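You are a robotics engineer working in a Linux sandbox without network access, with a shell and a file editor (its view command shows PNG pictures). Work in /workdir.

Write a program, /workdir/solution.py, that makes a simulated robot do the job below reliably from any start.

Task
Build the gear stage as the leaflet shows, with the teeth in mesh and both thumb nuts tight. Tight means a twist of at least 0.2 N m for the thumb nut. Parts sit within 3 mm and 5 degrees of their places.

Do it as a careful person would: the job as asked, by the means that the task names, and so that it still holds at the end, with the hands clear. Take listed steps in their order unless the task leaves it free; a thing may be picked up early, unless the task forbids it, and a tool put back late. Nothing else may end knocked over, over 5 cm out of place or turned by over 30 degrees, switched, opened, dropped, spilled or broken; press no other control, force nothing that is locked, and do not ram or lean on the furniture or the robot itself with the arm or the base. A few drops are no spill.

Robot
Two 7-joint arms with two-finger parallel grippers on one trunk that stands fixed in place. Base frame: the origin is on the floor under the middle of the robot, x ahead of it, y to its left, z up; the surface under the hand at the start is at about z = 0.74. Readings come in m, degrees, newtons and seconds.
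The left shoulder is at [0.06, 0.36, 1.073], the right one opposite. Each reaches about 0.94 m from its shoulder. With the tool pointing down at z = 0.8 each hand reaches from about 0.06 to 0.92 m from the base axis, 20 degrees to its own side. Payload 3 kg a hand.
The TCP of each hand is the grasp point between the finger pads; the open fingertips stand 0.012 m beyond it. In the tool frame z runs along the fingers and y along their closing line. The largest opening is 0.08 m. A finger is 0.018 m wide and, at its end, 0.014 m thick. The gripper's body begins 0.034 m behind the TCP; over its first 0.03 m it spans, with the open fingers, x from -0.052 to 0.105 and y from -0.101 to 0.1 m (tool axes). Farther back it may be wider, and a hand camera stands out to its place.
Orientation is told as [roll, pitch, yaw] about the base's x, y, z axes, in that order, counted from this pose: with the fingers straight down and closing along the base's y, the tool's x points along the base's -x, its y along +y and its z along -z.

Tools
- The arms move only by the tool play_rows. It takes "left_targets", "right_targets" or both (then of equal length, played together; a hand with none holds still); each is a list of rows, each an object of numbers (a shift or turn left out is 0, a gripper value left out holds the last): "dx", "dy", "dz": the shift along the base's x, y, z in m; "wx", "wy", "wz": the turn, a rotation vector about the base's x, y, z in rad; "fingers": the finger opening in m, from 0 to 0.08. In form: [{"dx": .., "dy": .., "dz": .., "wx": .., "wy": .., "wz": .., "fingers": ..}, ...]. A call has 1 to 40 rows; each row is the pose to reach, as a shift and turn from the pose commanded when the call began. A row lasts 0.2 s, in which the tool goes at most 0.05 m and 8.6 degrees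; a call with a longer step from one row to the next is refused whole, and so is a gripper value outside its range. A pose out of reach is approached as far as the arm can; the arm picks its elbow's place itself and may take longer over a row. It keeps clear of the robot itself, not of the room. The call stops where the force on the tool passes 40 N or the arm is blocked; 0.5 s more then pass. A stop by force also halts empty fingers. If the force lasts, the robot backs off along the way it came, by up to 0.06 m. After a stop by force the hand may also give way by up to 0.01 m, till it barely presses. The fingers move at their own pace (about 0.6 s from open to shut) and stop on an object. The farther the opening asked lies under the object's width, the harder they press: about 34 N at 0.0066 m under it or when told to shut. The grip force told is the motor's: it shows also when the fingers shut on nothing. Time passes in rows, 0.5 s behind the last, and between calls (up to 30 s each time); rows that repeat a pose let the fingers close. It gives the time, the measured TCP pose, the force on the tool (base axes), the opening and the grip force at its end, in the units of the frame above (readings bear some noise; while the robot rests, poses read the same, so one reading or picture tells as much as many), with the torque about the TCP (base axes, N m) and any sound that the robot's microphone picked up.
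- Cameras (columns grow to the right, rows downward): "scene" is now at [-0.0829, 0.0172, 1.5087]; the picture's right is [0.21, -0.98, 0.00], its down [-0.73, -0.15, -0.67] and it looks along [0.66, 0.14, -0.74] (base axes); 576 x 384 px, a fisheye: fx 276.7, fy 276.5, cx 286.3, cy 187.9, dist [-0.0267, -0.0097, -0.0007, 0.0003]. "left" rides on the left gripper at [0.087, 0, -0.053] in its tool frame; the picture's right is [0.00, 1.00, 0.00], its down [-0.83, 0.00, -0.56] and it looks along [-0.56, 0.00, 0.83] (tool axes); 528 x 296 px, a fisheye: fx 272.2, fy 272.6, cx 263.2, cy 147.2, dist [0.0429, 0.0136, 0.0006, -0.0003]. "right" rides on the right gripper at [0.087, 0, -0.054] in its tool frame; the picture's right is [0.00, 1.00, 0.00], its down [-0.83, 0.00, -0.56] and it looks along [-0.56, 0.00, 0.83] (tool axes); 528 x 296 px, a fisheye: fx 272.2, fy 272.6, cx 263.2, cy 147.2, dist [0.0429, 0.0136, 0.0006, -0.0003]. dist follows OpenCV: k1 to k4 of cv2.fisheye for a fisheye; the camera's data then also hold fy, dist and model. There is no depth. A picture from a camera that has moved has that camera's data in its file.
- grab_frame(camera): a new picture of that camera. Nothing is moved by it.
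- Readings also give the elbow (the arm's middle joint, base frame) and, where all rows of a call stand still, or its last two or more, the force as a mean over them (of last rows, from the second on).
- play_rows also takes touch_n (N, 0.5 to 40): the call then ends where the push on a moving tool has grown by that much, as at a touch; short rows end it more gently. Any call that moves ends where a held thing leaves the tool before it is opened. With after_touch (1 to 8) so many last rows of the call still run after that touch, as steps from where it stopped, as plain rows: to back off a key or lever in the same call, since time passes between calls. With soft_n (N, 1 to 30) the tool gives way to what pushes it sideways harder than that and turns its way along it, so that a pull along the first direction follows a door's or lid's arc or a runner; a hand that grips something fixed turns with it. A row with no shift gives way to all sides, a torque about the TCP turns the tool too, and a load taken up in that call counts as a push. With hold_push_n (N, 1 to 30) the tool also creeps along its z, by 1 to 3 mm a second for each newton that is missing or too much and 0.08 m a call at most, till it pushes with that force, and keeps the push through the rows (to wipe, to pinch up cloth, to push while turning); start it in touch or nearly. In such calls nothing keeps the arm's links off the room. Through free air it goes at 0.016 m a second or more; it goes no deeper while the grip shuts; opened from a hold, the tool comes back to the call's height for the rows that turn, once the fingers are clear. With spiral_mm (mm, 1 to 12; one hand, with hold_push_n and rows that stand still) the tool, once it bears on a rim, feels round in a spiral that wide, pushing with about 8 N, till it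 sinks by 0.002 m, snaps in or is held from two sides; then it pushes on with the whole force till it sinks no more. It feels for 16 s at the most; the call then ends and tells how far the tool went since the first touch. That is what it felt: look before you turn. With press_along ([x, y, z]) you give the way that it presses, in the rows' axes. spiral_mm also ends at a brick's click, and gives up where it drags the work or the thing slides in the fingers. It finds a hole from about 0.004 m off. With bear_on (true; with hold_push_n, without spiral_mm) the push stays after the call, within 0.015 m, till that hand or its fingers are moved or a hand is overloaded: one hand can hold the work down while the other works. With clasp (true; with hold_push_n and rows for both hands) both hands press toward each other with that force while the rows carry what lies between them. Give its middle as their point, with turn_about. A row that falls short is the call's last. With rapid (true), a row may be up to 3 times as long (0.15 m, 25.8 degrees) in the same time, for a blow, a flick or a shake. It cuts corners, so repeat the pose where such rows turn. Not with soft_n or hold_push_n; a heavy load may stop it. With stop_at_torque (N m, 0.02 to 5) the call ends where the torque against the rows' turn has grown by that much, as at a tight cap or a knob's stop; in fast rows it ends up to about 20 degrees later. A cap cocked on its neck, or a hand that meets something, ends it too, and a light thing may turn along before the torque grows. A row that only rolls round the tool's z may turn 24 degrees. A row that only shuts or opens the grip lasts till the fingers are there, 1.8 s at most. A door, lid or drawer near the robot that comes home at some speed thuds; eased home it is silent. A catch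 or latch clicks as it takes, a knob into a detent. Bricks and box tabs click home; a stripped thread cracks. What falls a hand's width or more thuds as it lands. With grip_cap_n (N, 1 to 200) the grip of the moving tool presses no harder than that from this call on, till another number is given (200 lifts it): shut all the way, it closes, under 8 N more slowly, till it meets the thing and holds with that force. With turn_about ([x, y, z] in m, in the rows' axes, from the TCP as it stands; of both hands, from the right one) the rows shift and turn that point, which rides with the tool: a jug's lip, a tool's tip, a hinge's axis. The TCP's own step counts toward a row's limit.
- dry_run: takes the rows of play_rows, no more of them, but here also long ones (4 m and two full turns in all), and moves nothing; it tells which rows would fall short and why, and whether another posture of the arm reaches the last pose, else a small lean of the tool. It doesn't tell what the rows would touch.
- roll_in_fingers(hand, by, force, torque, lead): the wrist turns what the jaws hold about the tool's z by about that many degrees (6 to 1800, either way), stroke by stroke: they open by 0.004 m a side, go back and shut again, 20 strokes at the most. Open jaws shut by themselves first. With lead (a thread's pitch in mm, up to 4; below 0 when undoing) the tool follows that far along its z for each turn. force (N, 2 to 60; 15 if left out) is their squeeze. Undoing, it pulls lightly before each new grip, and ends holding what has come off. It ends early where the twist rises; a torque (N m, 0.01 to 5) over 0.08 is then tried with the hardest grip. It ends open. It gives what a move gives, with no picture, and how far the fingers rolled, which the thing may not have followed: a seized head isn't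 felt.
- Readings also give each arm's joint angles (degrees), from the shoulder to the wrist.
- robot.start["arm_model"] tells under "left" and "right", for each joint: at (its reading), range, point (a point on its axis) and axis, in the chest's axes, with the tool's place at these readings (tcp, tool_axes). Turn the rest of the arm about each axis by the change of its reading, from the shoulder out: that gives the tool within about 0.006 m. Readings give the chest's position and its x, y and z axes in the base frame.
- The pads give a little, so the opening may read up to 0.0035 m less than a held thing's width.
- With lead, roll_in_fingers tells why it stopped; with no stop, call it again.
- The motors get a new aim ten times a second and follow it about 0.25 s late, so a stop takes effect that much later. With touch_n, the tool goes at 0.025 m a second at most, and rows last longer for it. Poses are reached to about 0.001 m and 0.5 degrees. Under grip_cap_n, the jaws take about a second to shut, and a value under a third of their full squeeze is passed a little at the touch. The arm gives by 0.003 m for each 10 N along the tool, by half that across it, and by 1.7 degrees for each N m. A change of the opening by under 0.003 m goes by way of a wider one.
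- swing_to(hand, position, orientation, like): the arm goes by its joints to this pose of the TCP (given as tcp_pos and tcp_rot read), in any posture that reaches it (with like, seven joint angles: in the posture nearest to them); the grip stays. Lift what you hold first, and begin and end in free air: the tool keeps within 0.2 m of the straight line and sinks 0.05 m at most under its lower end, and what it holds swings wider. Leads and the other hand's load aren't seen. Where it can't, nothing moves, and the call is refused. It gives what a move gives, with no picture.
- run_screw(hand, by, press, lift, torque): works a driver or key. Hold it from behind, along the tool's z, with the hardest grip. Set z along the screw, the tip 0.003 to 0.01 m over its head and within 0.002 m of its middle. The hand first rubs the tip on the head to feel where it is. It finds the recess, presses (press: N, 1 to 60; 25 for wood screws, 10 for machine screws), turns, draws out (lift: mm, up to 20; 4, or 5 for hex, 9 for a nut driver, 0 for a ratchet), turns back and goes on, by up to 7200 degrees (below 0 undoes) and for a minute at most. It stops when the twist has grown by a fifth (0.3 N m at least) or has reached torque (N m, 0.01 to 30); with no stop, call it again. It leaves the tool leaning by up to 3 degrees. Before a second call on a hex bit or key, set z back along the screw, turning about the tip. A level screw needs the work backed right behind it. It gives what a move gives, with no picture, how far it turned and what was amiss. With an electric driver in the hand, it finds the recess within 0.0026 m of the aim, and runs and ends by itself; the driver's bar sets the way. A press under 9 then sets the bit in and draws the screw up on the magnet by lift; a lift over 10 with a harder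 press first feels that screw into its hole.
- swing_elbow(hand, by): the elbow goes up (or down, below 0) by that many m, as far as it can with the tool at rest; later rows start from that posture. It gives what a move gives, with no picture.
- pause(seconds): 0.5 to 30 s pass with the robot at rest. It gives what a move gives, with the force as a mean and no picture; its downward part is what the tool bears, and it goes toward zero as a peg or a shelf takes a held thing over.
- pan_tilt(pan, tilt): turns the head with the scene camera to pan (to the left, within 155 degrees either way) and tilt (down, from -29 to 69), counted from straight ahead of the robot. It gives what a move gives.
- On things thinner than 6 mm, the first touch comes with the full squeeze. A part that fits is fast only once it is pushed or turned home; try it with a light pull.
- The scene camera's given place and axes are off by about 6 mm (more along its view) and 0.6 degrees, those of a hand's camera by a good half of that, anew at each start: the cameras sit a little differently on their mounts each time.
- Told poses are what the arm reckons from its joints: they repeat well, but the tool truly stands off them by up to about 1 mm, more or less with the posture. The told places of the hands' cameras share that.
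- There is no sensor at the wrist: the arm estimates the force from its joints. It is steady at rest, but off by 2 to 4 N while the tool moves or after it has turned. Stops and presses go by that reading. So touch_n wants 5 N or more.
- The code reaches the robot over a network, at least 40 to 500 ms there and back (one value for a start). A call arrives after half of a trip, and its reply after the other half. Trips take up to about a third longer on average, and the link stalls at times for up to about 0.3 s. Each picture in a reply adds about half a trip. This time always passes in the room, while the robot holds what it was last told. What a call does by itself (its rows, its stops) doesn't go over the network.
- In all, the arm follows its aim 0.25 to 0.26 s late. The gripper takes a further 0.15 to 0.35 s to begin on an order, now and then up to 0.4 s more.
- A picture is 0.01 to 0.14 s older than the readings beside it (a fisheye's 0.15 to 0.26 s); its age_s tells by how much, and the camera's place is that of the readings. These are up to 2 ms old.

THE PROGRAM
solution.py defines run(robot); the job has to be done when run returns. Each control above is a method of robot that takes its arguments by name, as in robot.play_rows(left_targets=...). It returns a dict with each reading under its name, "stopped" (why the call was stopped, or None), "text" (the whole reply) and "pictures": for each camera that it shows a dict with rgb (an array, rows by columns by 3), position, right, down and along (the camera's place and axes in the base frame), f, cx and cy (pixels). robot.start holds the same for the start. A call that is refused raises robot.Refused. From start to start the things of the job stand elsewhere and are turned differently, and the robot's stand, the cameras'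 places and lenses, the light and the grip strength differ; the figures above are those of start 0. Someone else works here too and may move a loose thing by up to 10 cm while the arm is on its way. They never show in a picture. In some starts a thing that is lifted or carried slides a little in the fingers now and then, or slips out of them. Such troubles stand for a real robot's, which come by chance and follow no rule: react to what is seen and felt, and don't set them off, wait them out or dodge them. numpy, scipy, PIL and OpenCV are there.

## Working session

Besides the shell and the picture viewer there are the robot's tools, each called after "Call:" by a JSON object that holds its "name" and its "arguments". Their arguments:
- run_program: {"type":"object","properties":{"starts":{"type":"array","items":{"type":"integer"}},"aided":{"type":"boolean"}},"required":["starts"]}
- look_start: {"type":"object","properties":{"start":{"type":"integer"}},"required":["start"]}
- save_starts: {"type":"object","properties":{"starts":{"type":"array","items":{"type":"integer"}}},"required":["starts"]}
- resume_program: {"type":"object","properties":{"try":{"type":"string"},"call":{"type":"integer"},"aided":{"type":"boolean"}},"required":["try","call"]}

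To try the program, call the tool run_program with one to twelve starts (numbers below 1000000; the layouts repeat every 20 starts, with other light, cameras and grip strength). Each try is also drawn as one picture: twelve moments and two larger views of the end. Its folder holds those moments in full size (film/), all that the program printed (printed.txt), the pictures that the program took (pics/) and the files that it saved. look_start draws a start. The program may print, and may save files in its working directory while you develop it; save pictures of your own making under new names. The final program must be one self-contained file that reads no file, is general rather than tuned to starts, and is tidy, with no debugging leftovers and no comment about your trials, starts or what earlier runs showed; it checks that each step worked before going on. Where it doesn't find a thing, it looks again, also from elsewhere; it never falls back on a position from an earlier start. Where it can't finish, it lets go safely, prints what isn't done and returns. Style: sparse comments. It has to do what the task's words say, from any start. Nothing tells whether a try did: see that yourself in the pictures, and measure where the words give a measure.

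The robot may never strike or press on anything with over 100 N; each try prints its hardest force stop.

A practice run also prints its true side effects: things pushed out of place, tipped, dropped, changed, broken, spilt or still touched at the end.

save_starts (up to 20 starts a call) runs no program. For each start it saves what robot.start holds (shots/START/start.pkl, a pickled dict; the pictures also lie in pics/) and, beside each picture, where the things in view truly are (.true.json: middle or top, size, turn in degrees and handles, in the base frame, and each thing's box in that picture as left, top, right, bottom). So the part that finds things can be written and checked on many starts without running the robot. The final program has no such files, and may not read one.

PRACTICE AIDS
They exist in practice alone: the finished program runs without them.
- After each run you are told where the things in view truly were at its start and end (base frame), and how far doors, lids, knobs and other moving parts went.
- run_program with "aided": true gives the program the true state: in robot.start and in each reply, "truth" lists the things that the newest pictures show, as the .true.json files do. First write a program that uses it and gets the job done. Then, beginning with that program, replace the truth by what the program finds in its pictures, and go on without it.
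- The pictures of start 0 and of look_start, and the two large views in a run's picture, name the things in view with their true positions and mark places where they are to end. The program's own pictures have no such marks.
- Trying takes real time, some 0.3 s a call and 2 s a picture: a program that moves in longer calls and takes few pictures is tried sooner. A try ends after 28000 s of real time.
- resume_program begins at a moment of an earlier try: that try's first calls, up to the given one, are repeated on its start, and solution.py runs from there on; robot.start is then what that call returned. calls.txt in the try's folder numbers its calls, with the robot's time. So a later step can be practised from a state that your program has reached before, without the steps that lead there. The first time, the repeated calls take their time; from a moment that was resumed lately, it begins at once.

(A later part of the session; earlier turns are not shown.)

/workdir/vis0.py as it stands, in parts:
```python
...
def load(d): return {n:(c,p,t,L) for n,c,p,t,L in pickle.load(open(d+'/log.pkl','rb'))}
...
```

```bash
cd /workdir && cat src/d_room.py src/e_hand.py && cat collect.py
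```

```text
class Box:
    def __init__(self, frame, middle, half, margin=0.0):
        self.frame, self.half, self.margin = frame.times(Frame(middle)), np.array(half, float), margin
        self.reach = np.linalg.norm(half)

    def excess(self, local):
        return np.abs(local) - self.half

    def distance(self, points):
        q = self.excess(self.frame.into(points))
        return np.linalg.norm(np.maximum(q, 0), axis=-1) + np.minimum(q.max(-1), 0) - self.margin


class Cylinder(Box):
    def __init__(self, frame, xy, radius, bottom, top, margin=0.0):
        super().__init__(frame, (*xy, (bottom + top) / 2), (radius, (top - bottom) / 2), margin)

    def excess(self, local):
        return np.stack([np.hypot(local[..., 0], local[..., 1]), np.abs(local[..., 2])], -1) - self.half


def solids_of(kind, frame):
    if kind == "bar":
        return [Box(frame, (0, 0, 0), BAR_HALF)]
    return [Cylinder(frame, (0, 0), r, bottom, top) for r, bottom, top, _ in SHAPES[kind][0]]


def fixture_solids(kit):
    solids = [Box(kit, (0, 0, PLATE_TOP / 2), (*PLATE_HALF, PLATE_TOP / 2))]
    solids += [Cylinder(kit, (0, y), 0.011, 0, BUSH_TOP) for y in AXLES.values()]
    solids += [Cylinder(kit, (0, y), r, 0, top) for y in STUDS for r, top in ((0.0075, SHOULDER), (0.004, STUD_TOP))]
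    solids += [Cylinder(kit, xy, 0.011, 0, HOLDER_TOP) for xy in HOLDERS]
    return solids + [Box(kit, (BAR_X, y, BAR_REST / 2), (0.022, 0.005, BAR_REST / 2)) for y in (-0.06, 0.06)]


def ground_solids(kit):
    return [Box(kit, (0, 0, -0.1), (2, 2, 0.1)), Box(kit, (BOARD_X, 0, 0), (*BOARD_HALF, BOARD_TOP))]


def leaflet_solids(leaflet):
    """The leaflet's frame lies on the middle of its lower edge, with x pointing behind it."""
    sheet = leaflet.times(Frame((0, 0, 0), turn((0, LEAFLET_LEAN, 0))))
    return [Box(sheet, (0.02, 0, LEAFLET_LENGTH / 2), (0.02, LEAFLET_HALF, LEAFLET_LENGTH / 2), 0.005),
            Box(leaflet, (0.17, 0, 0.12), (0.03, LEAFLET_HALF, 0.12), 0.005)]


def box_skin(low, high, spacing):
    ticks = [np.linspace(a, b, int(np.ceil((b - a) / spacing)) + 1) for a, b in zip(low, high)]
    points = np.stack(np.meshgrid(*ticks, indexing="ij"), -1).reshape(-1, 3)
    return points[(np.isclose(points, low) | np.isclose(points, high)).any(1)]


def round_skin(radius, bottom, top, spacing):
    a = np.linspace(0, 2 * np.pi, int(2 * np.pi * radius / spacing) + 4)
    z = np.linspace(bottom, top, int((top - bottom) / spacing) + 2)
    return np.array([(radius * np.cos(t), radius * np.sin(t), h) for t in a for h in z])


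def body_skin(spacing):
    """Points on the gripper's body, its camera and the wrist, in the tool frame."""
    camera = box_skin((-0.0135, -0.021, -0.0135), (0.0135, 0.021, 0.0135), spacing) @ turn((0, np.radians(-34), 0)).T
    lump = box_skin((0.0, -0.025, -0.16), (0.10, 0.025, -0.112), 0.015) @ yawed(135).T
    return np.vstack([
        box_skin((-0.022, -0.102, -0.042), (0.022, 0.102, -0.036), spacing),
        box_skin((-0.028, -0.104, -0.125), (0.028, 0.104, -0.046), 2 * spacing),
        box_skin((-0.053, -0.019, -0.086), (-0.03, 0.019, -0.045), spacing),
        box_skin((0.03, -0.006, -0.10), (0.08, 0.006, -0.068), spacing),
        camera + (0.094, 0, -0.068), lump,
        round_skin(0.05, -0.16, -0.10, 0.015), round_skin(0.068, -0.29, -0.165, 0.02)])


def finger_skin(narrow, wide):
    """Points on the room that the fingers sweep between two openings."""
    a, b = narrow / 2, wide / 2
    one = np.vstack([box_skin((-0.009, a, -0.009), (0.009, b + 0.0145, 0.012), 0.003),
                     box_skin((-0.0105, a + 0.004, -0.022), (0.0105, b + 0.021, -0.011), 0.004),
                     box_skin((-0.0105, a + 0.004, -0.037), (0.0105, b + 0.027, -0.022), 0.004)])
    return np.vstack([one, one * (1, -1, 1)])


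BODY, COARSE_BODY = body_skin(0.004), body_skin(0.008)


def clearance(points, solids, enough=0.05):
    middle = points.mean(0)
    spread = np.linalg.norm(points - middle, axis=1).max()
    near = [s for s in solids if s.distance(middle) < spread + enough]
    return min([enough] + [s.distance(points).min() for s in near])


class Trouble(Exception):
    """A step did not go as it should."""


class Hand:
    """One arm, with the pose last commanded: a position and (roll, pitch, yaw), the yaw not wrapped."""

    def __init__(self, robot, side):
        self.robot, self.side, self.reply = robot, side, robot.start
        self.sign = 1 if side == "left" else -1
        model = robot.start["arm_model"][side]
        self.shoulder = np.array(model["point"][0]) + robot.start["chest position"]
        self.wrist_range = model["range"][6]
        self.pos, self.angles = None, np.zeros(3)
        self.fingers = self.read("opening")
        self.mount = np.zeros(6)
        self.resync()

    def read(self, name):
        return self.reply[f"{self.side}_{name}"]

    @property
    def measured(self):
        return Frame(self.read("tcp_pos"), tool_axes(self.read("tcp_rot")))

    def azimuth(self, pos):
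        return np.degrees(np.arctan2(pos[1] - self.shoulder[1], pos[0] - self.shoulder[0]))

    def resync(self):
        self.pos, self.angles = np.array(self.read("tcp_pos")), np.array(self.read("tcp_rot"))
        by_wrist = self.azimuth(self.pos) + self.sign * self.read("joint angles")[6]
        self.angles[2] += 360 * round((by_wrist - self.angles[2]) / 360)

    def yaw_range(self, pos, spare=15):
        low, high = sorted(self.azimuth(pos) + self.sign * np.array(self.wrist_range))
        return low + spare, high - spare

    def yaw_at(self, pos, yaw, spare=15):
        """The given yaw, wrapped so that the wrist allows it there, or None."""
        low, high = self.yaw_range(pos, spare)
        yaw = low + (yaw - low) % 360
        return yaw if yaw <= high else None

    def reaches(self, pos, angles=(0, 0, 0)):
        wrist = np.asarray(pos) - 0.21 * tool_axes(angles)[:, 2] - self.shoulder
        return 0.21 < np.hypot(np.hypot(*wrist[:2]) - 0.088, wrist[2]) < 0.695

    def play(self, poses, fingers=None, **options):
        """Plays poses as rows; tells whether they all ran."""
        for first in range(0, len(poses), 20):
            batch, start, rows = poses[first:first + 20], tool_axes(self.angles), []
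            for pos, angles in batch:
                spin = Rotation.from_matrix(tool_axes(angles) @ start.T).as_rotvec()
                rows.append(dict(zip(("dx", "dy", "dz", "wx", "wy", "wz"), map(float, (*(pos - self.pos), *spin)))))
                if fingers is not None:
                    rows[-1]["fingers"] = self.fingers = float(np.clip(fingers, 0, 0.08))
            self.reply = self.robot.play_rows(**{f"{self.side}_targets": rows}, **options)
            stopped = self.reply["stopped"] or ("out of reach" in self.reply["text"] and "out of reach")
            if stopped and "row's line" in stopped and "touch_n" in options:
                way = unit(batch[-1][0] - self.pos)
                self.pos = self.pos + way * ((self.measured.pos - self.pos) @ way)
            elif stopped or "hold_push_n" in options or "soft_n" in options:
                self.resync()
            else:
                self.pos, self.angles = batch[-1]
            if stopped:
                return False
        return True

    def go(self, pos=None, angles=None, fingers=None, step=0.04, via=(), **options):
        poses, here = [], (self.pos, self.angles)
        for there in (*via, (pos, angles)):
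            there = [np.array(old if new is None else new, float) for old, new in zip(here, there)]
            poses += between(here, there, step)
            here = there
        return self.play(poses, fingers, **options)

    def grip(self, opening):
        self.play([(self.pos, self.angles)], opening)
        return self.read("opening")


def between(a, b, step, degrees=8.0):
    count = int(max(1, np.ceil(np.linalg.norm(b[0] - a[0]) / step), np.ceil(np.abs(b[1] - a[1]).sum() / degrees)))
    return [(a[0] + (b[0] - a[0]) * f, a[1] + (b[1] - a[1]) * f) for f in np.arange(1, count + 1) / count]


def route(hand, pos, angles, solids, back, cargo=(), height=0.89):
    """Corner poses of a free way: up, across (drawn back from the leaflet if need be) and down."""
    skin = np.vstack([COARSE_BODY, finger_skin(0.0, 0.08)[::3], *cargo])
    start, goal = (hand.pos, hand.angles), (np.array(pos, float), np.array(angles, float))

    def raised(pose, z, retreat=0.0):
        return np.append(pose[0][:2], max(pose[0][2], z)) + retreat * back, pose[1]

    def room(corners):
        poses = [p for a, b in zip(corners, corners[1:]) for p in between(a, b, 0.025, 12)]
        if not all(hand.reaches(*p) for p in poses[:-1]):
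            return -1.0
        return min(clearance(Frame(p, tool_axes(a)).out(skin), solids, 0.02) for p, a in poses)

    best, best_room = None, -np.inf
    pulls = sorted(itertools.product((0.0, 0.07, 0.15, 0.25), repeat=2), key=sum)
    for z, (first, last) in itertools.product((height, 1.06), pulls):
        corners = [raised(start, z), raised(start, z, first), raised(goal, z, last), raised(goal, z)]
        corners = [c for i, c in enumerate(corners) if i == 0 or not same_pose(c, corners[i - 1])]
        have = room(corners) if len(corners) > 1 else 1.0
        if have > best_room:
            best, best_room = corners, have
        if have >= min(0.015, room([corners[0]] * 2), room([corners[-1]] * 2)) - 0.001 and have > 0:
            break
    corners = [start, *best, goal]
    return [c for i, c in enumerate(corners) if i and not same_pose(c, corners[i - 1])] or [goal]


def same_pose(a, b):
    return np.allclose(a[0], b[0], atol=1e-5) and np.allclose(a[1], b[1], atol=1e-3)


import pickle,time
def run(robot):
    H={s:Hand(robot,s) for s in ('left','right')}; log=[]; known={}
    def note(truth):
        for t in truth or []:
            if t['name'] in ('gear plate','gear stage leaflet'): known[t['name']]=t
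            else:
                for k,o in list(known.items()):
                    if o['name']==t['name'] and np.linalg.norm(np.subtract(o['centre'],t['centre']))<0.012: del known[k]
                known[t['name'],tuple(t['centre'])]=t
    def snap(h,name):
        r=robot.grab_frame(camera=h.side); note(r.get('truth'))
        log.append((name,h.side,r['pictures'][h.side],r.get('truth'),{k:v for k,v in h.reply.items() if k not in('pictures','text')}))
    note(robot.start['truth'])
    for h in H.values(): h.go([0.42,0.25*h.sign,1.1],[0,5,0])
    for h in H.values(): snap(h,'high')
    kit=Frame(known['gear plate']['centre'][:2]+[0.74]); lf=known['gear stage leaflet']
    A=yawed(lf['yaw']+90); leaf=Frame(np.array(lf['centre'][:2]+[0.74])-0.0965*A[:,0],A)
    solids=leaflet_solids(leaf); back=-A[:,0]
    def travel(h,p,a,f=None):
        w=route(h,p,a,solids,back); ok=h.go(*w[-1],via=w[:-1],fingers=f)
        if not ok: print('STOP',h.reply['stopped'])
    def park(h): travel(h,[0.38,0.52*h.sign,1.0],[0,0,0])
    for h in H.values(): park(h)
    for h in H.values():
        s=h.sign
        for k,(x,y,pt) in enumerate(((-0.06,0.27,12),(0.12,0.27,0),(0.12 if s>0 else -0.06,0.0,0 if s>0 else 12))):
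            p=kit.out([x,y*s,0.21])
            travel(h,p,[0,pt,0]); snap(h,'mid%d'%k)
        for k,(yaw,z) in enumerate(((-30,0.13),(45,0.15),(120,0.13),(195,0.15))):
            travel(h,kit.out([0,0,z]),[0,0,-s*yaw]); snap(h,'cal%d'%k)
        parts=[t for t in known.values() if t['name'] not in ('gear plate','gear stage leaflet','gear kit board','axle pin','bridge bar') and (t['centre'][1]-kit.pos[1])*s>0]
        for i,t in enumerate(parts):
            p=np.array(t['centre'][:2]+[0.85 if np.linalg.norm(np.subtract(t['centre'],kit.pos)[:2])<0.16 else 0.835])
            if np.hypot(*(p-h.shoulder)[:2])<0.325: p[0]+=0.05
            def room(p,yaw): return clearance(Frame(p,tool_axes([0,0,yaw])).out(BODY),solids)
            ys=[y for y in (0,-s*45,-s*90,s*45,-s*135,-s*180) if room(p,y)>0.01 and h.yaw_at(p,y) is not None]
            if not ys: p[2]=0.88; p[0]-=0.04; ys=[0]
            y0=ys[0]
            travel(h,p,[0,0,y0]); snap(h,'A %s %.3f %.3f'%(t['name'],*t['centre'][:2]))
            q=p+yawed(y0)@[0.05,0,0.0]
            if room(q,y0)<0.01 or not h.reaches(q): q=p+yawed(y0)@[-0.05,0,0]
            q[2]=max(q[2],0.85)
            travel(h,q,[0,0,y0]); snap(h,'B %s %.3f %.3f'%(t['name'],*t['centre'][:2]))
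            far=[y for y in ys if 40<abs(y-y0)<100]
            if far:
                travel(h,p,[0,0,max(far,key=lambda y:abs(y-y0))]); snap(h,'C %s %.3f %.3f'%(t['name'],*t['centre'][:2]))
        park(h)
    for h in H.values():
        s=h.sign
        if s>0:
            for k,y in enumerate((-0.042,0,0.042)):
                p=kit.out([*HOLDERS[k],0.062])
                travel(h,p+[0,0,0.06],[0,0,-90],0.03)
                if k==0: snap(h,'pins')
                h.go(p,step=0.02); o1=h.grip(0); travel(h,kit.out([0,y,0.10]),[0,0,-90]); o2=h.read('opening'); snap(h,'heldpin%d'%k)
                tr=[(t['centre'],t['tilt']) for t in log[-1][3] if t['name']=='axle pin' and t['centre'][2]>0.80]+[(None,99)]
                ok=h.go(kit.out([0,y,0.075]),touch_n=8,step=0.005); (h.pos[2]>0.8172 or abs(o1-o2)>0.0003 or tr[0][1]!=0 or abs(tr[0][0][2]-0.816)>0.0012) and print('pin',k,o1,o2,tr,round(h.pos[2],4)); h.grip(0.03)
            travel(h,kit.out([0,0,0.15]),[0,0,-90],0.08); snap(h,'pinsin')

        allp=[t for t in known.values() if t['name'] not in ('gear plate','gear stage leaflet','gear kit board','axle pin','bridge bar')]
        parts=[t for t in allp if (t['centre'][1]-kit.pos[1])*s>0 and t['tilt']==0]
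        np.random.default_rng(int(abs(h.reply['t'])*10)).shuffle(parts)
        for t in parts[:2]:
            kind=t['name'].replace('thumb ','').replace('brass ',''); tiers=SHAPES[kind][0]; w=2*tiers[-1][0]
            z=t['foot_top_z'][0]+(0.0135 if len(tiers)==1 else 0.0235)+(0.004 if kind=='long spacer' else 0)
            p=np.array(t['centre'][:2]+[z])
            obs=solids+([] if z>0.76 and t['foot_top_z'][0]>0.745 else ground_solids(kit)[1:])+fixture_solids(kit)+[Cylinder(kit,(0,y),0.005,0,PIN_TOP) for y in AXLES.values()]+solids_of('bar',Frame(kit.out([BAR_X,0,0.025])))
            for o in allp:
                if o is not t: obs+=[Cylinder(Frame(o['centre']),(0,0),o['size'][0]/2+0.002,-0.012,0.012)]
            sk=np.vstack([BODY,finger_skin(w,w+0.016)])
            ys=[y for y in (-s*90,0,-s*45,s*45,-s*135,-s*180) if h.yaw_at(p,y) is not None and min(clearance(Frame(p+[0,0,dz],tool_axes([0,0,y])).out(sk),obs) for dz in (0,0.04,0.08,0.12))>0.004]
            if not ys or np.hypot(*(p-h.shoulder)[:2])<0.32: continue
            y=ys[0]; travel(h,np.append(p[:2],0.86),[0,0,y],w+0.016); snap(h,'pre %s %.3f %.3f'%(t['name'],*t['centre'][:2]))
            now=[o for o in log[-1][3] if o['name']==t['name'] and np.linalg.norm(np.subtract(o['centre'],t['centre']))<0.002]
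            if not now: print('moved',t['name'],t['centre']); continue
            h.go(p,step=0.02); o1=h.grip(0)
            travel(h,kit.out([0,0,0.112+(z-t['foot_top_z'][0]-0.0135)]),[0,0,-s*90]); snap(h,'held %s %.4f'%(t['name'],z-t['centre'][2]))
            o2=h.read('opening'); cur=min([o for o in log[-1][3] if o['name']==t['name']] or [t],key=lambda o:np.linalg.norm(o['centre']-h.pos))
            off=np.array(cur['centre'])-h.pos+[0,0,z-t['centre'][2]]
            if np.abs(off).max()>0.0016 or cur['tilt']>1 or abs(o1-o2)>0.0005: print('held',t['name'],o1,o2,off.round(4),cur['tilt'],h.reply['text'].split('\n')[-1])
            travel(h,np.append(p[:2],0.86),[0,0,y]); h.go(p+[0,0,0.012],step=0.02); h.go(p,touch_n=8); h.grip(w+0.016); h.go(p+[0,0,0.1])
        park(h)
    pickle.dump(log,open('log.pkl','wb'))
```

```bash
cd /workdir && cat vis0.py mont.py sheet.py; ls runs/009_start23 runs/009_start23/pics | head -80; cat shots/0/pics/000_scene.true.json | head -60
```

```text
import numpy as np, cv2, pickle
from scipy.spatial.transform import Rotation as Rot
R0=np.diag([-1.,1.,-1.])
def rot(rpy): return Rot.from_euler('xyz',rpy,degrees=True).as_matrix()@R0
def camR(p): return np.array([p['right'],p['down'],p['along']]).T
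def proj(p,X,R=None,c=None):
    R=camR(p) if R is None else R; c=np.array(p['position']) if c is None else c
    q=(np.asarray(X,float)-c)@R
    r=np.hypot(q[...,0],q[...,1])+1e-12; th=np.arctan2(r,q[...,2]); k=p['dist']; t2=th*th
    d=th*(1+t2*(k[0]+t2*(k[1]+t2*(k[2]+t2*k[3]))))/r
    return np.stack([p['cx']+p['f']*d*q[...,0],p['cy']+p['fy']*d*q[...,1]],-1)
def ortho(p,origin,ex,ey,w,h,res,R=None,c=None):
    u,v=np.meshgrid((np.arange(w)-w/2)*res,(np.arange(h)-h/2)*res)
    X=np.array(origin)+u[...,None]*np.array(ex)+v[...,None]*np.array(ey)
    uv=proj(p,X,R,c).astype(np.float32)
    return cv2.remap(p['rgb'],uv[...,0],uv[...,1],cv2.INTER_CUBIC)
def grid(im,res,step=0.01):
    im=im.copy(); h,w=im.shape[:2]; n=step/res; o=im.copy()
    for k in range(-60,61):
        x=int(round(w/2+k*n)); y=int(round(h/2+k*n)); col=(255,0,0) if k==0 else (0,200,0) if k%5==0 else (0,120,255)
        cv2.line(o,(x,0),(x,h),col,1); cv2.line(o,(0,y),(w,y),col,1)
    return cv2.addWeighted(im,.65,o,.35,0)
def load(d): return {n:(c,p,t,L) for n,c,p,t,L in pickle.load(open(d+'/log.pkl','rb'))}
def save(im,f='tmp/a.png'): cv2.imwrite(f,im[...,::-1])
import sys
from PIL import Image
sc=float(sys.argv[1]); cols=int(sys.argv[2]); fs=sys.argv[3:]
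ims=[Image.open(f).convert('RGB') for f in fs]
w,h=int(ims[0].width*sc),int(ims[0].height*sc)
W=Image.new('RGB',(w*cols,h*((len(ims)+cols-1)//cols)))
for k,im in enumerate(ims): W.paste(im.resize((w,h),Image.BICUBIC),((k%cols)*w,(k//cols)*h))
W.save('/workdir/tmp/a.png')
import pickle,sys,numpy as np,cv2
L=pickle.load(open(sys.argv[1]+'/log.pkl','rb')); pre=tuple(sys.argv[2].split(','))
ims=[cv2.putText(np.ascontiguousarray(p['rgb'][::-1,::-1,::-1]),n+' '+s,(5,285),0,0.5,(0,255,255),1) for n,s,p,t,r in L if n.startswith(pre)]
while len(ims)%3: ims.append(ims[0]*0)
cv2.imwrite('tmp/a.png',np.vstack([np.hstack(ims[i:i+3]) for i in range(0,len(ims),3)]))
runs/009_start23:
calls.txt
film
film.png
log.pkl
pics
printed.txt
solution.py

runs/009_start23/pics:
000_left.json
000_left.png
000_right.json
000_right.png
000_scene.json
000_scene.png
003_left.json
003_left.png
004_right.json
004_right.png
010_left.json
010_left.png
012_left.json
012_left.png
015_left.json
015_left.png
017_left.json
017_left.png
020_left.json
020_left.png
022_left.json
022_left.png
025_left.json
025_left.png
029_left.json
029_left.png
031_left.json
031_left.png
034_left.json
034_left.png
036_left.json
036_left.png
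039_left.json
039_left.png
041_left.json
041_left.png
044_left.json
044_left.png
046_left.json
046_left.png
049_left.json
049_left.png
051_left.json
051_left.png
054_left.json
054_left.png
056_left.json
056_left.png
060_right.json
060_right.png
062_right.json
062_right.png
065_right.json
065_right.png
067_right.json
067_right.png
070_right.json
070_right.png
072_right.json
072_right.png
075_right.json
075_right.png
079_right.json
079_right.png
081_right.json
081_right.png
084_right.json
084_right.png
086_right.json
086_right.png
{"time_s": 0.0, "things": [{"name": "axle pin", "centre": [0.54, 0.14, 0.778], "size": [0.01, 0.01, 0.058], "yaw": -90.0, "tilt": 0, "foot_top_z": [0.749, 0.807]}, {"name": "axle pin", "centre": [0.54, 0.19, 0.778], "size": [0.01, 0.01, 0.058], "yaw": -90.0, "tilt": 0, "foot_top_z": [0.749, 0.807]}, {"name": "axle pin", "centre": [0.54, 0.24, 0.778], "size": [0.01, 0.01, 0.058], "yaw": -90.0, "tilt": 0, "foot_top_z": [0.749, 0.807]}, {"name": "brass pinion", "centre": [0.351, 0.28, 0.754], "size": [0.032, 0.031, 0.01], "yaw": 139.0, "tilt": 0, "foot_top_z": [0.749, 0.759], "box": [227, 228, 236, 237]}, {"name": "double gear", "centre": [0.421, 0.201, 0.759], "size": [0.059, 0.059, 0.021], "yaw": 89.0, "tilt": 0, "foot_top_z": [0.749, 0.77], "box": [250, 212, 269, 228]}, {"name": "output gear", "centre": [0.307, -0.209, 0.758], "size": [0.059, 0.059, 0.021], "yaw": -9.0, "tilt": 15, "foot_top_z": [0.739, 0.777], "box": [368, 260, 388, 281]}, {"name": "short spacer", "centre": [0.282, -0.028, 0.745], "size": [0.018, 0.018, 0.011], "yaw": 114.0, "tilt": 0, "foot_top_z": [0.74, 0.751]}, {"name": "short spacer", "centre": [0.613, -0.109, 0.745], "size": [0.018, 0.018, 0.011], "yaw": -48.0, "tilt": 0, "foot_top_z": [0.74, 0.751]}, {"name": "long spacer",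 "centre": [0.506, 0.152, 0.76], "size": [0.018, 0.018, 0.022], "yaw": -91.0, "tilt": 0, "foot_top_z": [0.749, 0.771]}, {"name": "bridge bar", "centre": [0.535, -0.03, 0.765], "size": [0.212, 0.028, 0.008], "yaw": -90.0, "tilt": 0, "foot_top_z": [0.761, 0.769], "box": [301, 196, 362, 212]}, {"name": "thumb nut", "centre": [0.545, -0.168, 0.757], "size": [0.026, 0.026, 0.016], "yaw": 46.0, "tilt": 0, "foot_top_z": [0.749, 0.765]}, {"name": "thumb nut", "centre": [0.46, -0.336, 0.757], "size": [0.026, 0.026, 0.016], "yaw": 81.0, "tilt": 0, "foot_top_z": [0.749, 0.765], "box": [409, 230, 417, 239]}, {"name": "gear plate", "centre": [0.405, -0.03, 0.79], "size": [0.216, 0.084, 0.083], "yaw": -90.0, "tilt": 0, "foot_top_z": [0.749, 0.832], "box": [292, 217, 360, 254]}, {"name": "gear kit board", "centre": [0.455, -0.03, 0.754], "size": [0.64, 0.28, 0.029], "yaw": -90.0, "tilt": 0, "foot_top_z": [0.74, 0.769], "box": [225, 181, 423, 280]}, {"name": "gear stage leaflet", "centre": [0.737, -0.019, 0.873], "size": [0.42, 0.193, 0.265], "yaw": -90.0, "tilt": 0, "foot_top_z": [0.74, 1.005], "box": [277, 100, 392, 195]}]}
```

```bash
cd /workdir && python3 sheet.py runs/009_start23 high,mid,cal && python3 -c "
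from PIL import Image
im=Image.open('tmp/a.png'); print(im.size)"
```

```text
(1584, 1776)
```

View /workdir/tmp/a.png

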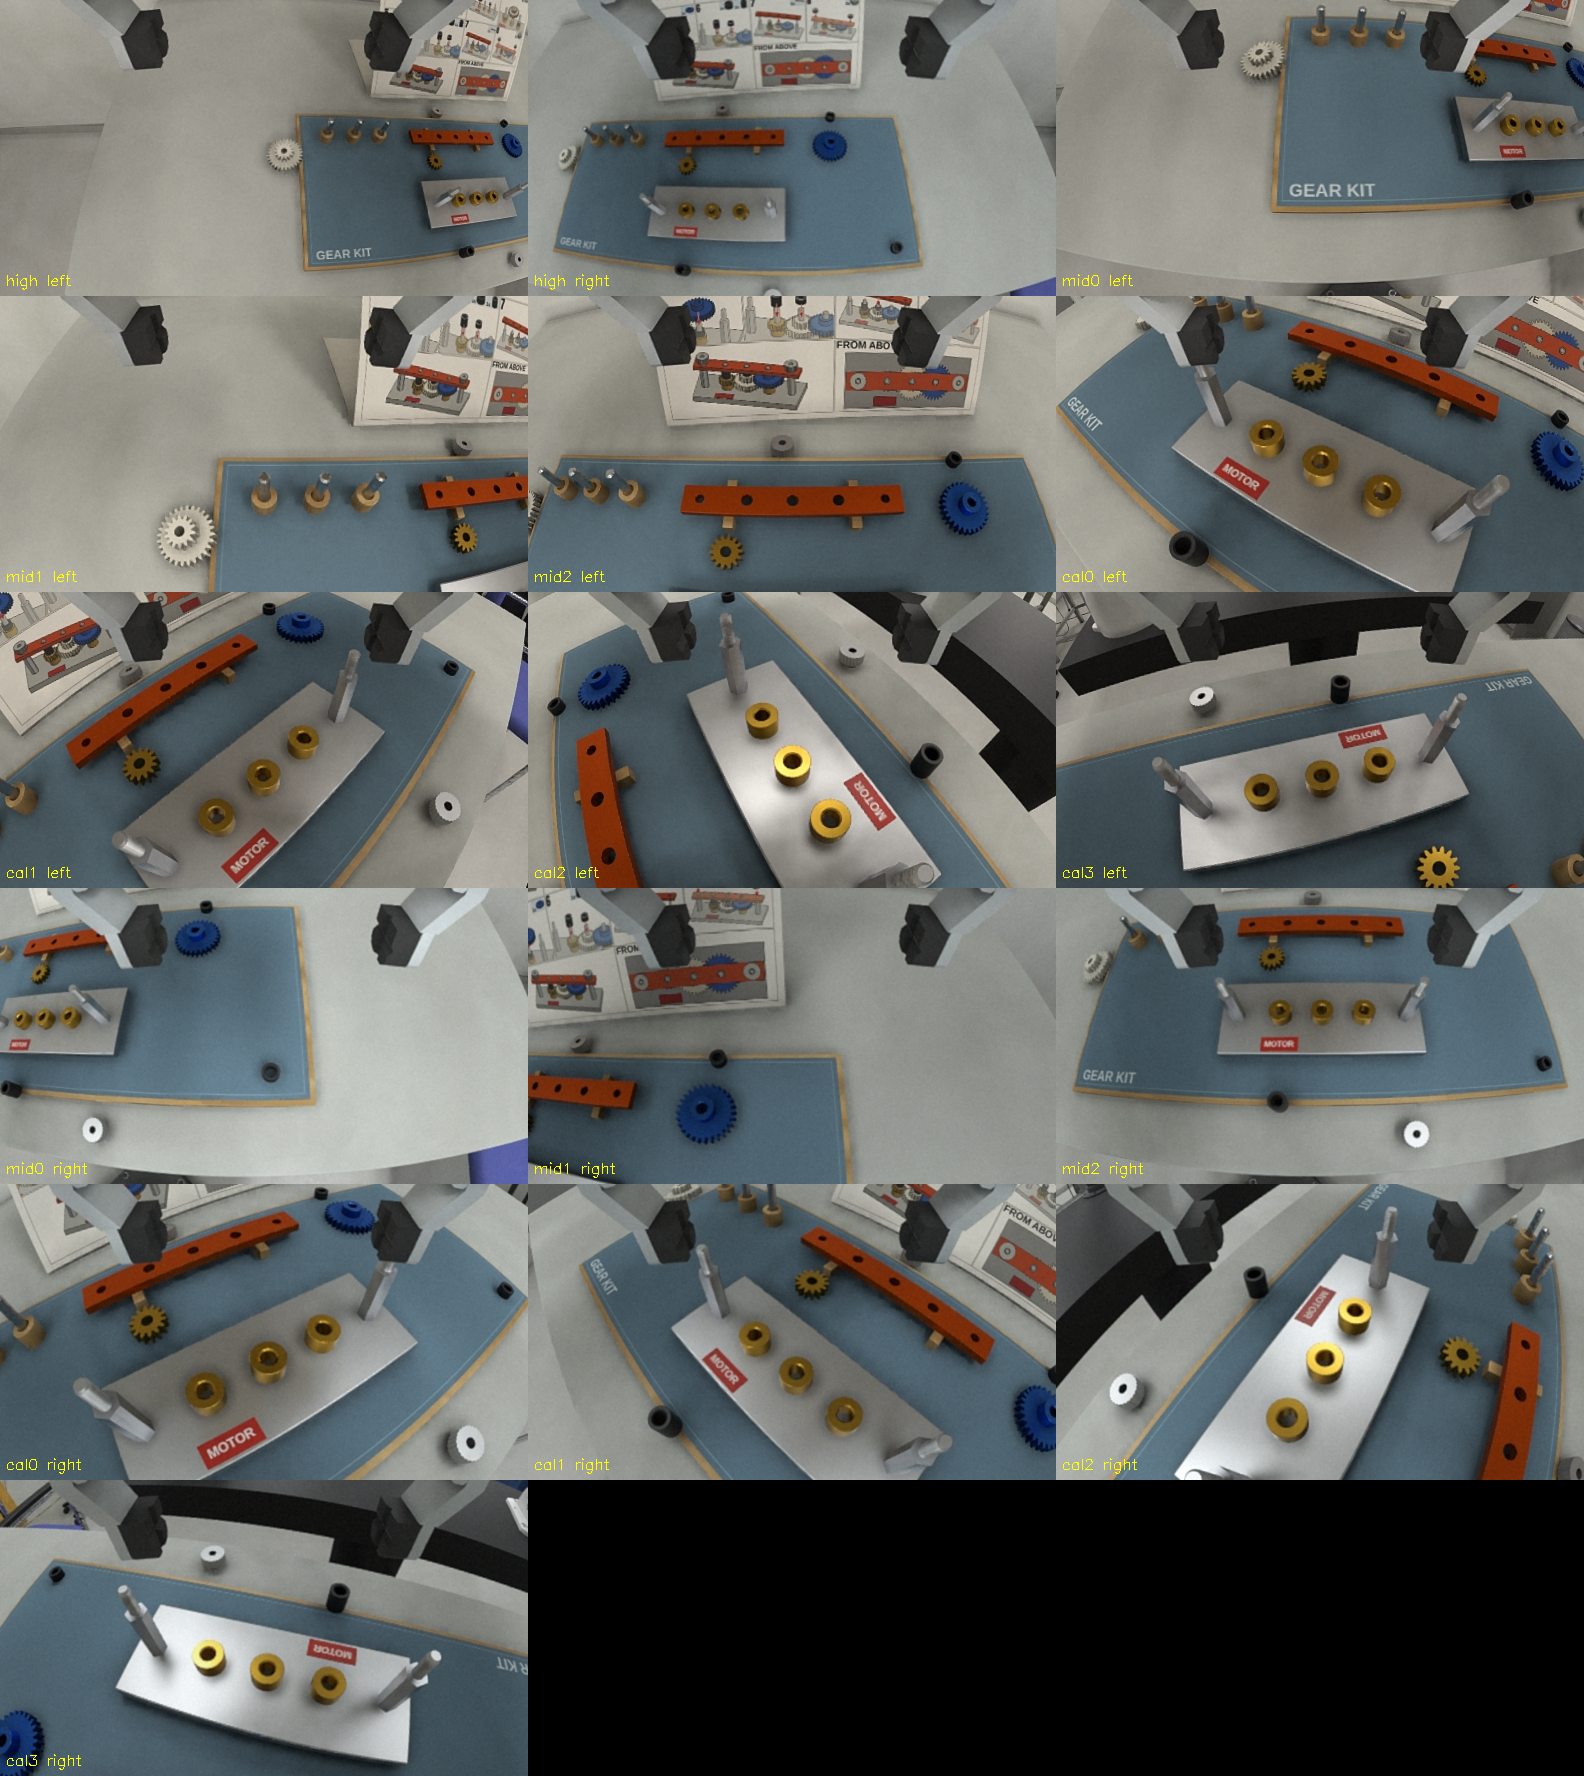

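```bash
cd /workdir && python3 sheet.py runs/009_start23 "A ,pins,held,pre" && python3 -c "
from PIL import Image
im=Image.open('tmp/a.png'); print(im.size)"
```

```text
(1584, 2072)
```

View /workdir/tmp/a.png

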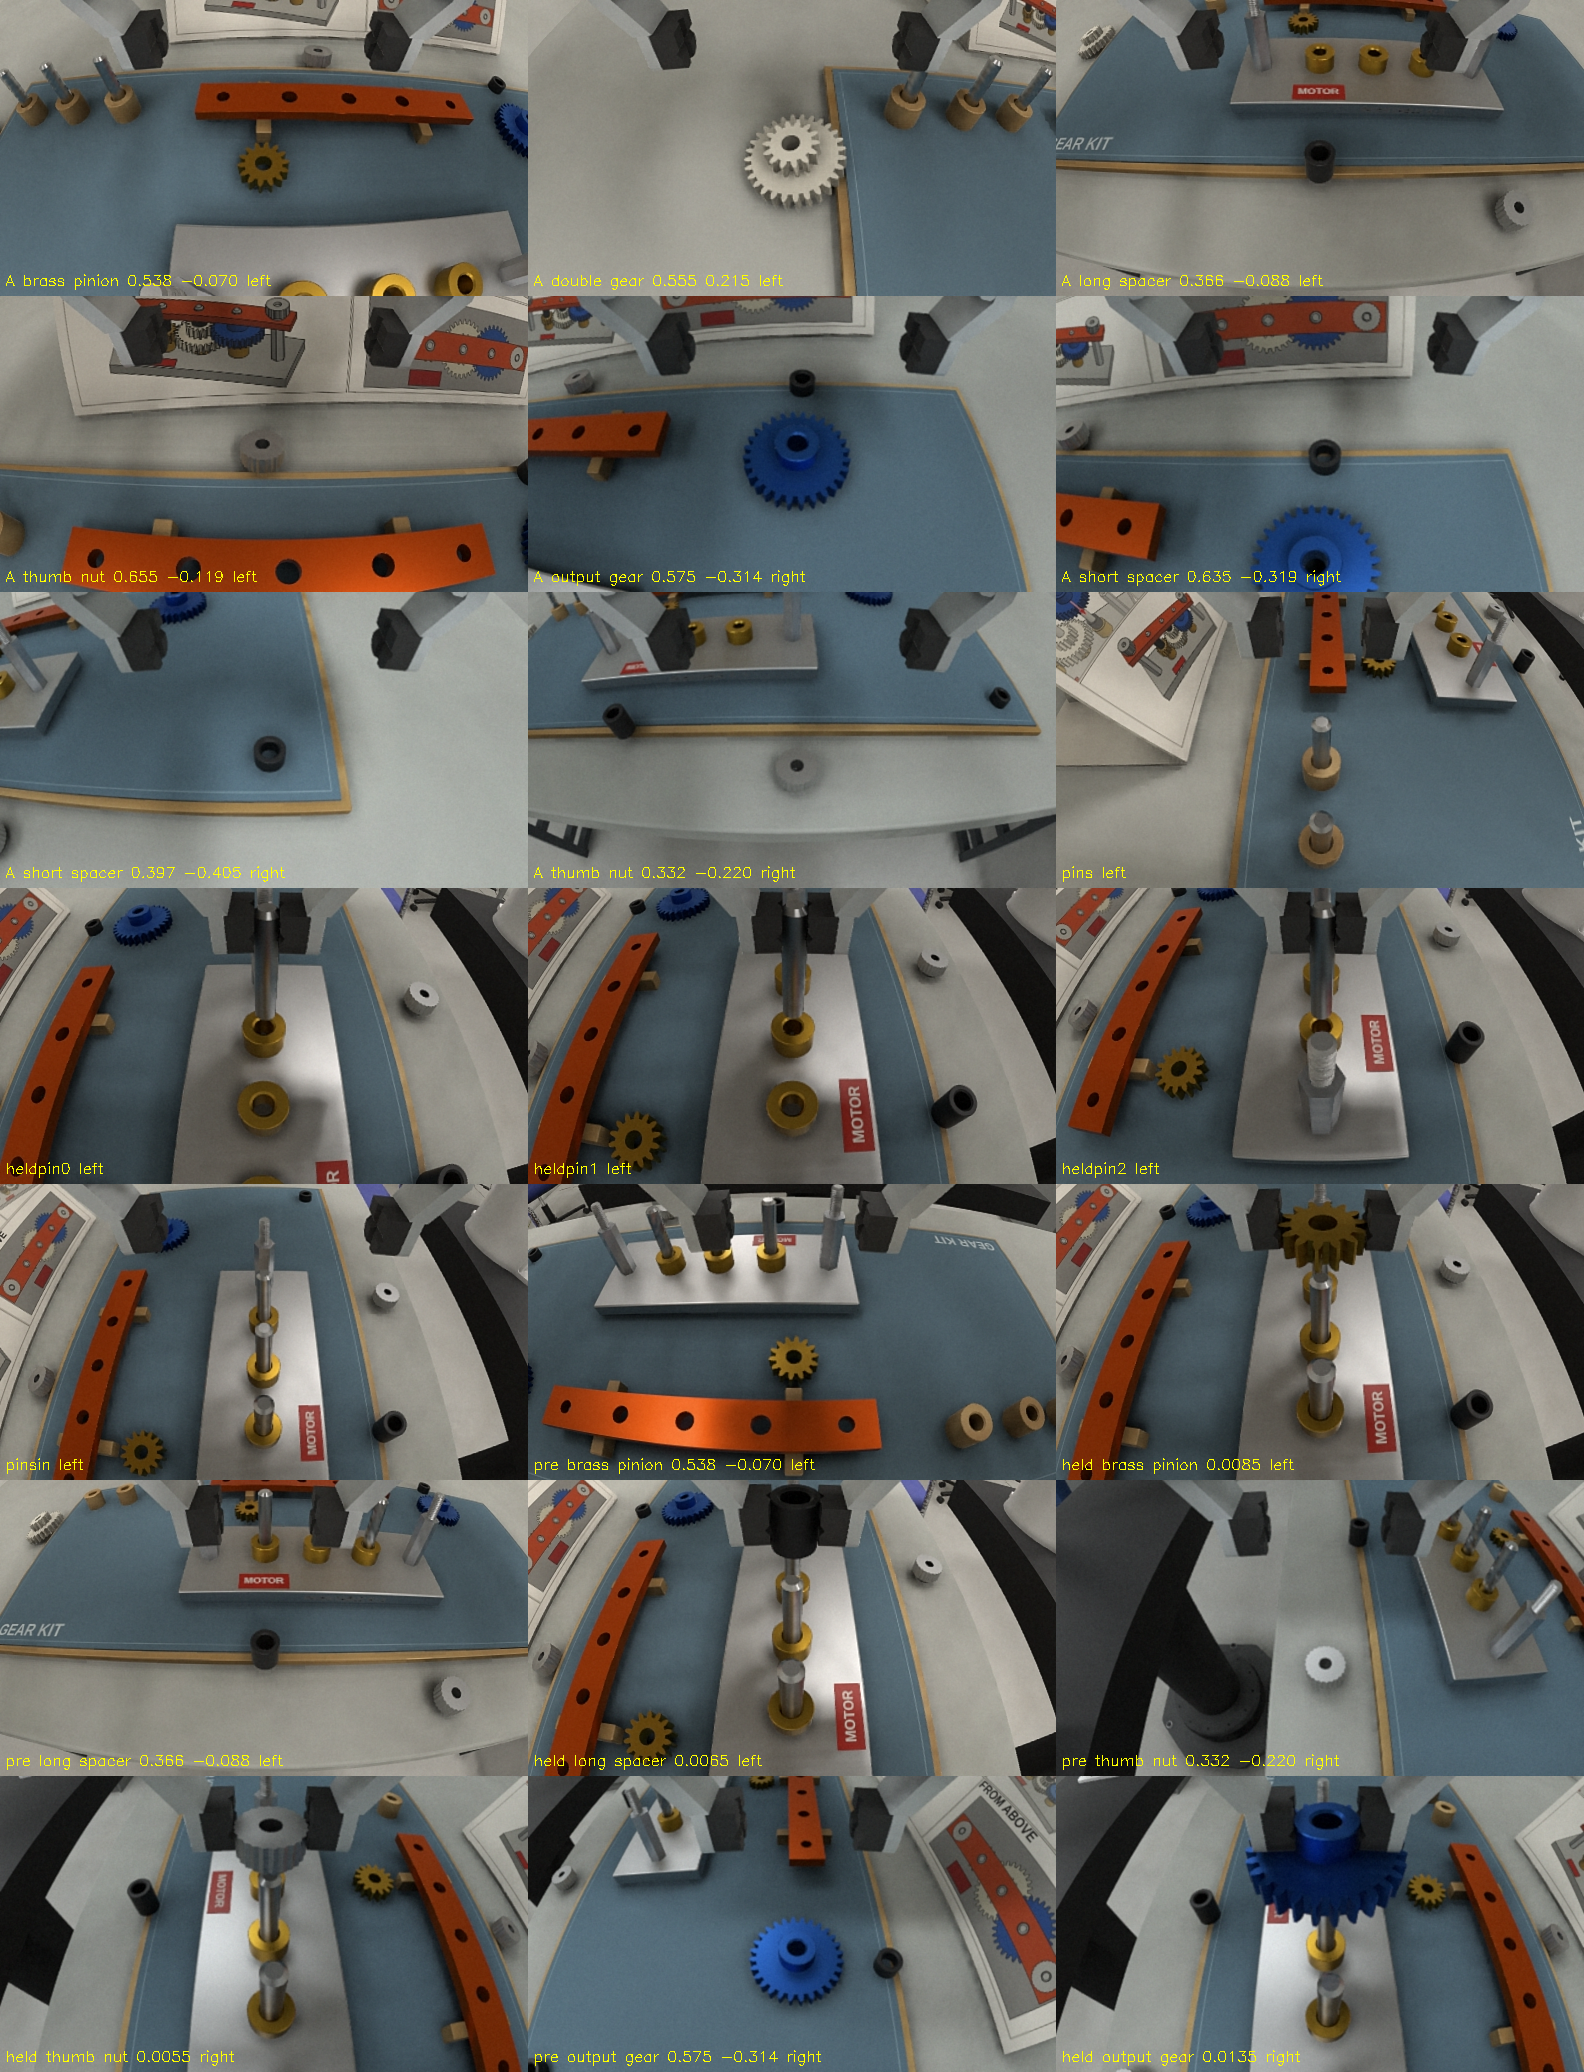

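```bash
cd /workdir && cat > /tmp/t.py <<'E'
import pickle,numpy as np,glob
L=pickle.load(open('runs/009_start23/log.pkl','rb'))
n,s,p,t,r=L[6]
print(n,s,{k:v for k,v in p.items() if k!='rgb'}); print(r)
print([ (n,s) for n,s,*_ in L])
import json
for i in range(20):
    T=json.load(open(f'shots/{i}/pics/000_scene.true.json'))['things']
    print(i,[(t['centre'],t['yaw'],t['foot_top_z']) for t in T if t['name'] in('gear plate','gear stage leaflet')])
E
python3 /tmp/t.py; cat runs/009_start23/calls.txt | head -12 | cut -c1-200
```

```text
cal1 left {'position': array([ 0.3926, -0.0695,  0.9441]), 'right': array([0.7065, 0.7078, 0.0018]), 'down': array([ 0.5846, -0.5849,  0.5623]), 'along': array([ 0.3991, -0.3962, -0.8269]), 'f': 272.2, 'cx': 263.2, 'cy': 147.2, 'fy': 272.6, 'dist': array([ 0.0429,  0.0136,  0.0006, -0.0003]), 'model': 'fisheye', 'age_s': 0.234}
{'stopped': None, 't': 23.2, 'left_tcp_pos': [0.4545, -0.1301, 0.8907], 'left_tcp_rot': [0.2, 0.0, -44.9], 'left_ft_force': [1.5, 0.1, -0.4], 'left_ft_torque': [0.13, 0.36, -0.08], 'left_opening': 0.0801, 'left_grasp_force': 0.2, 'left_joint angles': [37.0, 27.7, 15.2, 109.3, -10.3, 44.3, 12.9], 'left_elbow': [0.2209, 0.2119, 1.3159], 'right_tcp_pos': [0.3608, -0.4605, 1.0], 'right_tcp_rot': [0.2, -0.1, -0.2], 'right_ft_force': [0.0, -1.0, -0.3], 'right_ft_torque': [0.12, -0.1, 0.06], 'right_opening': 0.0801, 'right_grasp_force': 0.1, 'right_joint angles': [-13.2, -37.6, -5.7, 164.7, -4.1, 52.8, -15.1], 'right_elbow': [-0.0661, -0.339, 1.3731], "left joints allow a turn about the tool's z of": [250.0, -140.0], 'chest position': [0.0001, -0.0, 1.0731], 'chest axes': [[1.0, 0.0, 0.0], [0.0, 1.0, 0.0], [0.0, 0.0, 1.0]], 'head pan, tilt': [-33.4, 59.4], 'truth': [{'name': 'axle pin', 'centre': [0.59, 0.04, 0.778], 'size':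 [0.01, 0.01, 0.058], 'yaw': -90.0, 'tilt': 0, 'foot_top_z': [0.749, 0.807]}, {'name': 'axle pin', 'centre': [0.59, 0.09, 0.778], 'size': [0.01, 0.01, 0.058], 'yaw': -90.0, 'tilt': 0, 'foot_top_z': [0.749, 0.807]}, {'name': 'axle pin', 'centre': [0.59, 0.14, 0.778], 'size': [0.01, 0.01, 0.058], 'yaw': -90.0, 'tilt': 0, 'foot_top_z': [0.749, 0.807]}, {'name': 'brass pinion', 'centre': [0.538, -0.07, 0.754], 'size': [0.032, 0.031, 0.01], 'yaw': 70.0, 'tilt': 0, 'foot_top_z': [0.749, 0.759]}, {'name': 'double gear', 'centre': [0.555, 0.215, 0.755], 'size': [0.059, 0.059, 0.021], 'yaw': 137.0, 'tilt': 10, 'foot_top_z': [0.738, 0.773]}, {'name': 'output gear', 'centre': [0.575, -0.314, 0.759], 'size': [0.059, 0.059, 0.021], 'yaw': 100.0, 'tilt': 0, 'foot_top_z': [0.749, 0.77]}, {'name': 'short spacer', 'centre': [0.635, -0.319, 0.754], 'size': [0.018, 0.018, 0.011], 'yaw': -40.0, 'tilt': 0, 'foot_top_z': [0.749, 0.76]}, {'name': 'short spacer', 'centre': [0.397, -0.405, 0.754], 'size': [0.018, 0.018, 0.011], 'yaw': 159.0, 'tilt': 0, 'foot_top_z': [0.749, 0.76]}, {'name': 'long spacer', 'centre': [0.366, -0.088, 0.76], 'size': [0.018, 0.018, 0.022], 'yaw': -169.0, 'tilt': 0, 'foot_top_z': [0.749, 0.771]}, {'name': 'bridge bar', 'centre': [0.585, -0.13, 0.765], 'size': [0.212, 0.028, 0.008], 'yaw': -90.0, 'tilt': 0, 'foot_top_z': [0.761, 0.769]}, {'name': 'thumb nut', 'centre': [0.332, -0.22, 0.748], 'size': [0.026, 0.026, 0.016], 'yaw': 153.0, 'tilt': 0, 'foot_top_z': [0.74, 0.756]}, {'name': 'thumb nut', 'centre': [0.655, -0.119, 0.75], 'size': [0.026, 0.026, 0.016], 'yaw': 172.0, 'tilt': 13, 'foot_top_z': [0.739, 0.761]}, {'name': 'gear plate', 'centre': [0.455, -0.13, 0.79], 'size': [0.216, 0.084, 0.083], 'yaw': -90.0, 'tilt': 0, 'foot_top_z': [0.749, 0.832]}, {'name': 'gear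 kit board', 'centre': [0.505, -0.13, 0.754], 'size': [0.64, 0.28, 0.029], 'yaw': -90.0, 'tilt': 0, 'foot_top_z': [0.74, 0.769]}, {'name': 'gear stage leaflet', 'centre': [0.799, -0.175, 0.873], 'size': [0.42, 0.193, 0.265], 'yaw': -87.0, 'tilt': 0, 'foot_top_z': [0.74, 1.005]}]}
[('high', 'left'), ('high', 'right'), ('mid0', 'left'), ('mid1', 'left'), ('mid2', 'left'), ('cal0', 'left'), ('cal1', 'left'), ('cal2', 'left'), ('cal3', 'left'), ('A brass pinion 0.538 -0.070', 'left'), ('B brass pinion 0.538 -0.070', 'left'), ('C brass pinion 0.538 -0.070', 'left'), ('A double gear 0.555 0.215', 'left'), ('B double gear 0.555 0.215', 'left'), ('C double gear 0.555 0.215', 'left'), ('A long spacer 0.366 -0.088', 'left'), ('B long spacer 0.366 -0.088', 'left'), ('C long spacer 0.366 -0.088', 'left'), ('A thumb nut 0.655 -0.119', 'left'), ('B thumb nut 0.655 -0.119', 'left'), ('C thumb nut 0.655 -0.119', 'left'), ('mid0', 'right'), ('mid1', 'right'), ('mid2', 'right'), ('cal0', 'right'), ('cal1', 'right'), ('cal2', 'right'), ('cal3', 'right'), ('A output gear 0.575 -0.314', 'right'), ('B output gear 0.575 -0.314', 'right'), ('C output gear 0.575 -0.314', 'right'), ('A short spacer 0.635 -0.319', 'right'), ('B short spacer 0.635 -0.319', 'right'), ('C short spacer 0.635 -0.319', 'right'), ('A short spacer 0.397 -0.405', 'right'), ('B short spacer 0.397 -0.405', 'right'), ('C short spacer 0.397 -0.405', 'right'), ('A thumb nut 0.332 -0.220', 'right'), ('B thumb nut 0.332 -0.220', 'right'), ('C thumb nut 0.332 -0.220', 'right'), ('pins', 'left'), ('heldpin0', 'left'), ('heldpin1', 'left'), ('heldpin2', 'left'), ('pinsin', 'left'), ('pre brass pinion 0.538 -0.070', 'left'), ('held brass pinion 0.0085', 'left'), ('pre long spacer 0.366 -0.088', 'left'), ('held long spacer 0.0065', 'left'),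 ('pre thumb nut 0.332 -0.220', 'right'), ('held thumb nut 0.0055', 'right'), ('pre output gear 0.575 -0.314', 'right'), ('held output gear 0.0135', 'right')]
0 [([0.405, -0.03, 0.79], -90.0, [0.749, 0.832]), ([0.737, -0.019, 0.873], -90.0, [0.74, 1.005])]
1 [([0.405, -0.08, 0.79], -90.0, [0.749, 0.832]), ([0.739, -0.045, 0.873], -87.0, [0.74, 1.005])]
2 [([0.555, 0.02, 0.79], -90.0, [0.749, 0.832])]
3 [([0.455, -0.13, 0.79], -90.0, [0.749, 0.832]), ([0.799, -0.175, 0.873], -87.0, [0.74, 1.005])]
4 [([0.405, -0.08, 0.79], -90.0, [0.749, 0.832]), ([0.725, -0.202, 0.873], -88.0, [0.74, 1.005])]
5 [([0.758, 0.014, 0.873], -78.0, [0.74, 1.005]), ([0.405, 0.02, 0.79], -90.0, [0.749, 0.832])]
6 [([0.821, -0.133, 0.873], -83.0, [0.74, 1.005]), ([0.455, -0.13, 0.79], -90.0, [0.749, 0.832])]
7 [([0.798, -0.051, 0.873], -85.0, [0.74, 1.005]), ([0.455, 0.02, 0.79], -90.0, [0.749, 0.832])]
8 [([0.505, -0.08, 0.79], -90.0, [0.749, 0.832]), ([0.875, -0.141, 0.873], -98.0, [0.74, 1.005])]
9 [([0.775, -0.021, 0.873], -99.0, [0.74, 1.005]), ([0.405, 0.02, 0.79], -90.0, [0.749, 0.832])]
10 [([0.405, -0.08, 0.79], -90.0, [0.749, 0.832]), ([0.759, -0.078, 0.873], -89.0, [0.74, 1.005])]
11 [([0.555, 0.02, 0.79], -90.0, [0.749, 0.832])]
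12 [([0.772, -0.032, 0.873], -84.0, [0.74, 1.005]), ([0.405, 0.02, 0.79], -90.0, [0.749, 0.832])]
13 [([0.505, -0.08, 0.79], -90.0, [0.749, 0.832]), ([0.852, -0.177, 0.873], -91.0, [0.74, 1.005])]
14 [([0.405, -0.03, 0.79], -90.0, [0.749, 0.832]), ([0.777, 0.014, 0.873], -106.0, [0.74, 1.005])]
15 [([0.405, -0.08, 0.79], -90.0, [0.749, 0.832]), ([0.774, -0.121, 0.873], -91.0, [0.74, 1.005])]
16 [([0.505, 0.12, 0.79], -90.0, [0.749, 0.832])]
17 [([0.455, 0.02, 0.79], -90.0, [0.749, 0.832])]
18 [([0.505, 0.02, 0.79], -90.0, [0.749, 0.832]), ([0.85, -0.089, 0.873], -91.0, [0.74, 1.005])]
19 [([0.555, -0.13, 0.79], -90.0, [0.749, 0.832])]
1 1.8 s play_rows
2 4.5 s play_rows
3 4.7 s grab_frame
4 5.0 s grab_frame
5 7.2 s play_rows
6 9.3 s play_rows
7 12.5 s play_rows
8 12.8 s grab_frame
9 15.3 s play_rows
10 15.5 s grab_frame
11 17.7 s play_rows
12 17.9 s grab_frame
```

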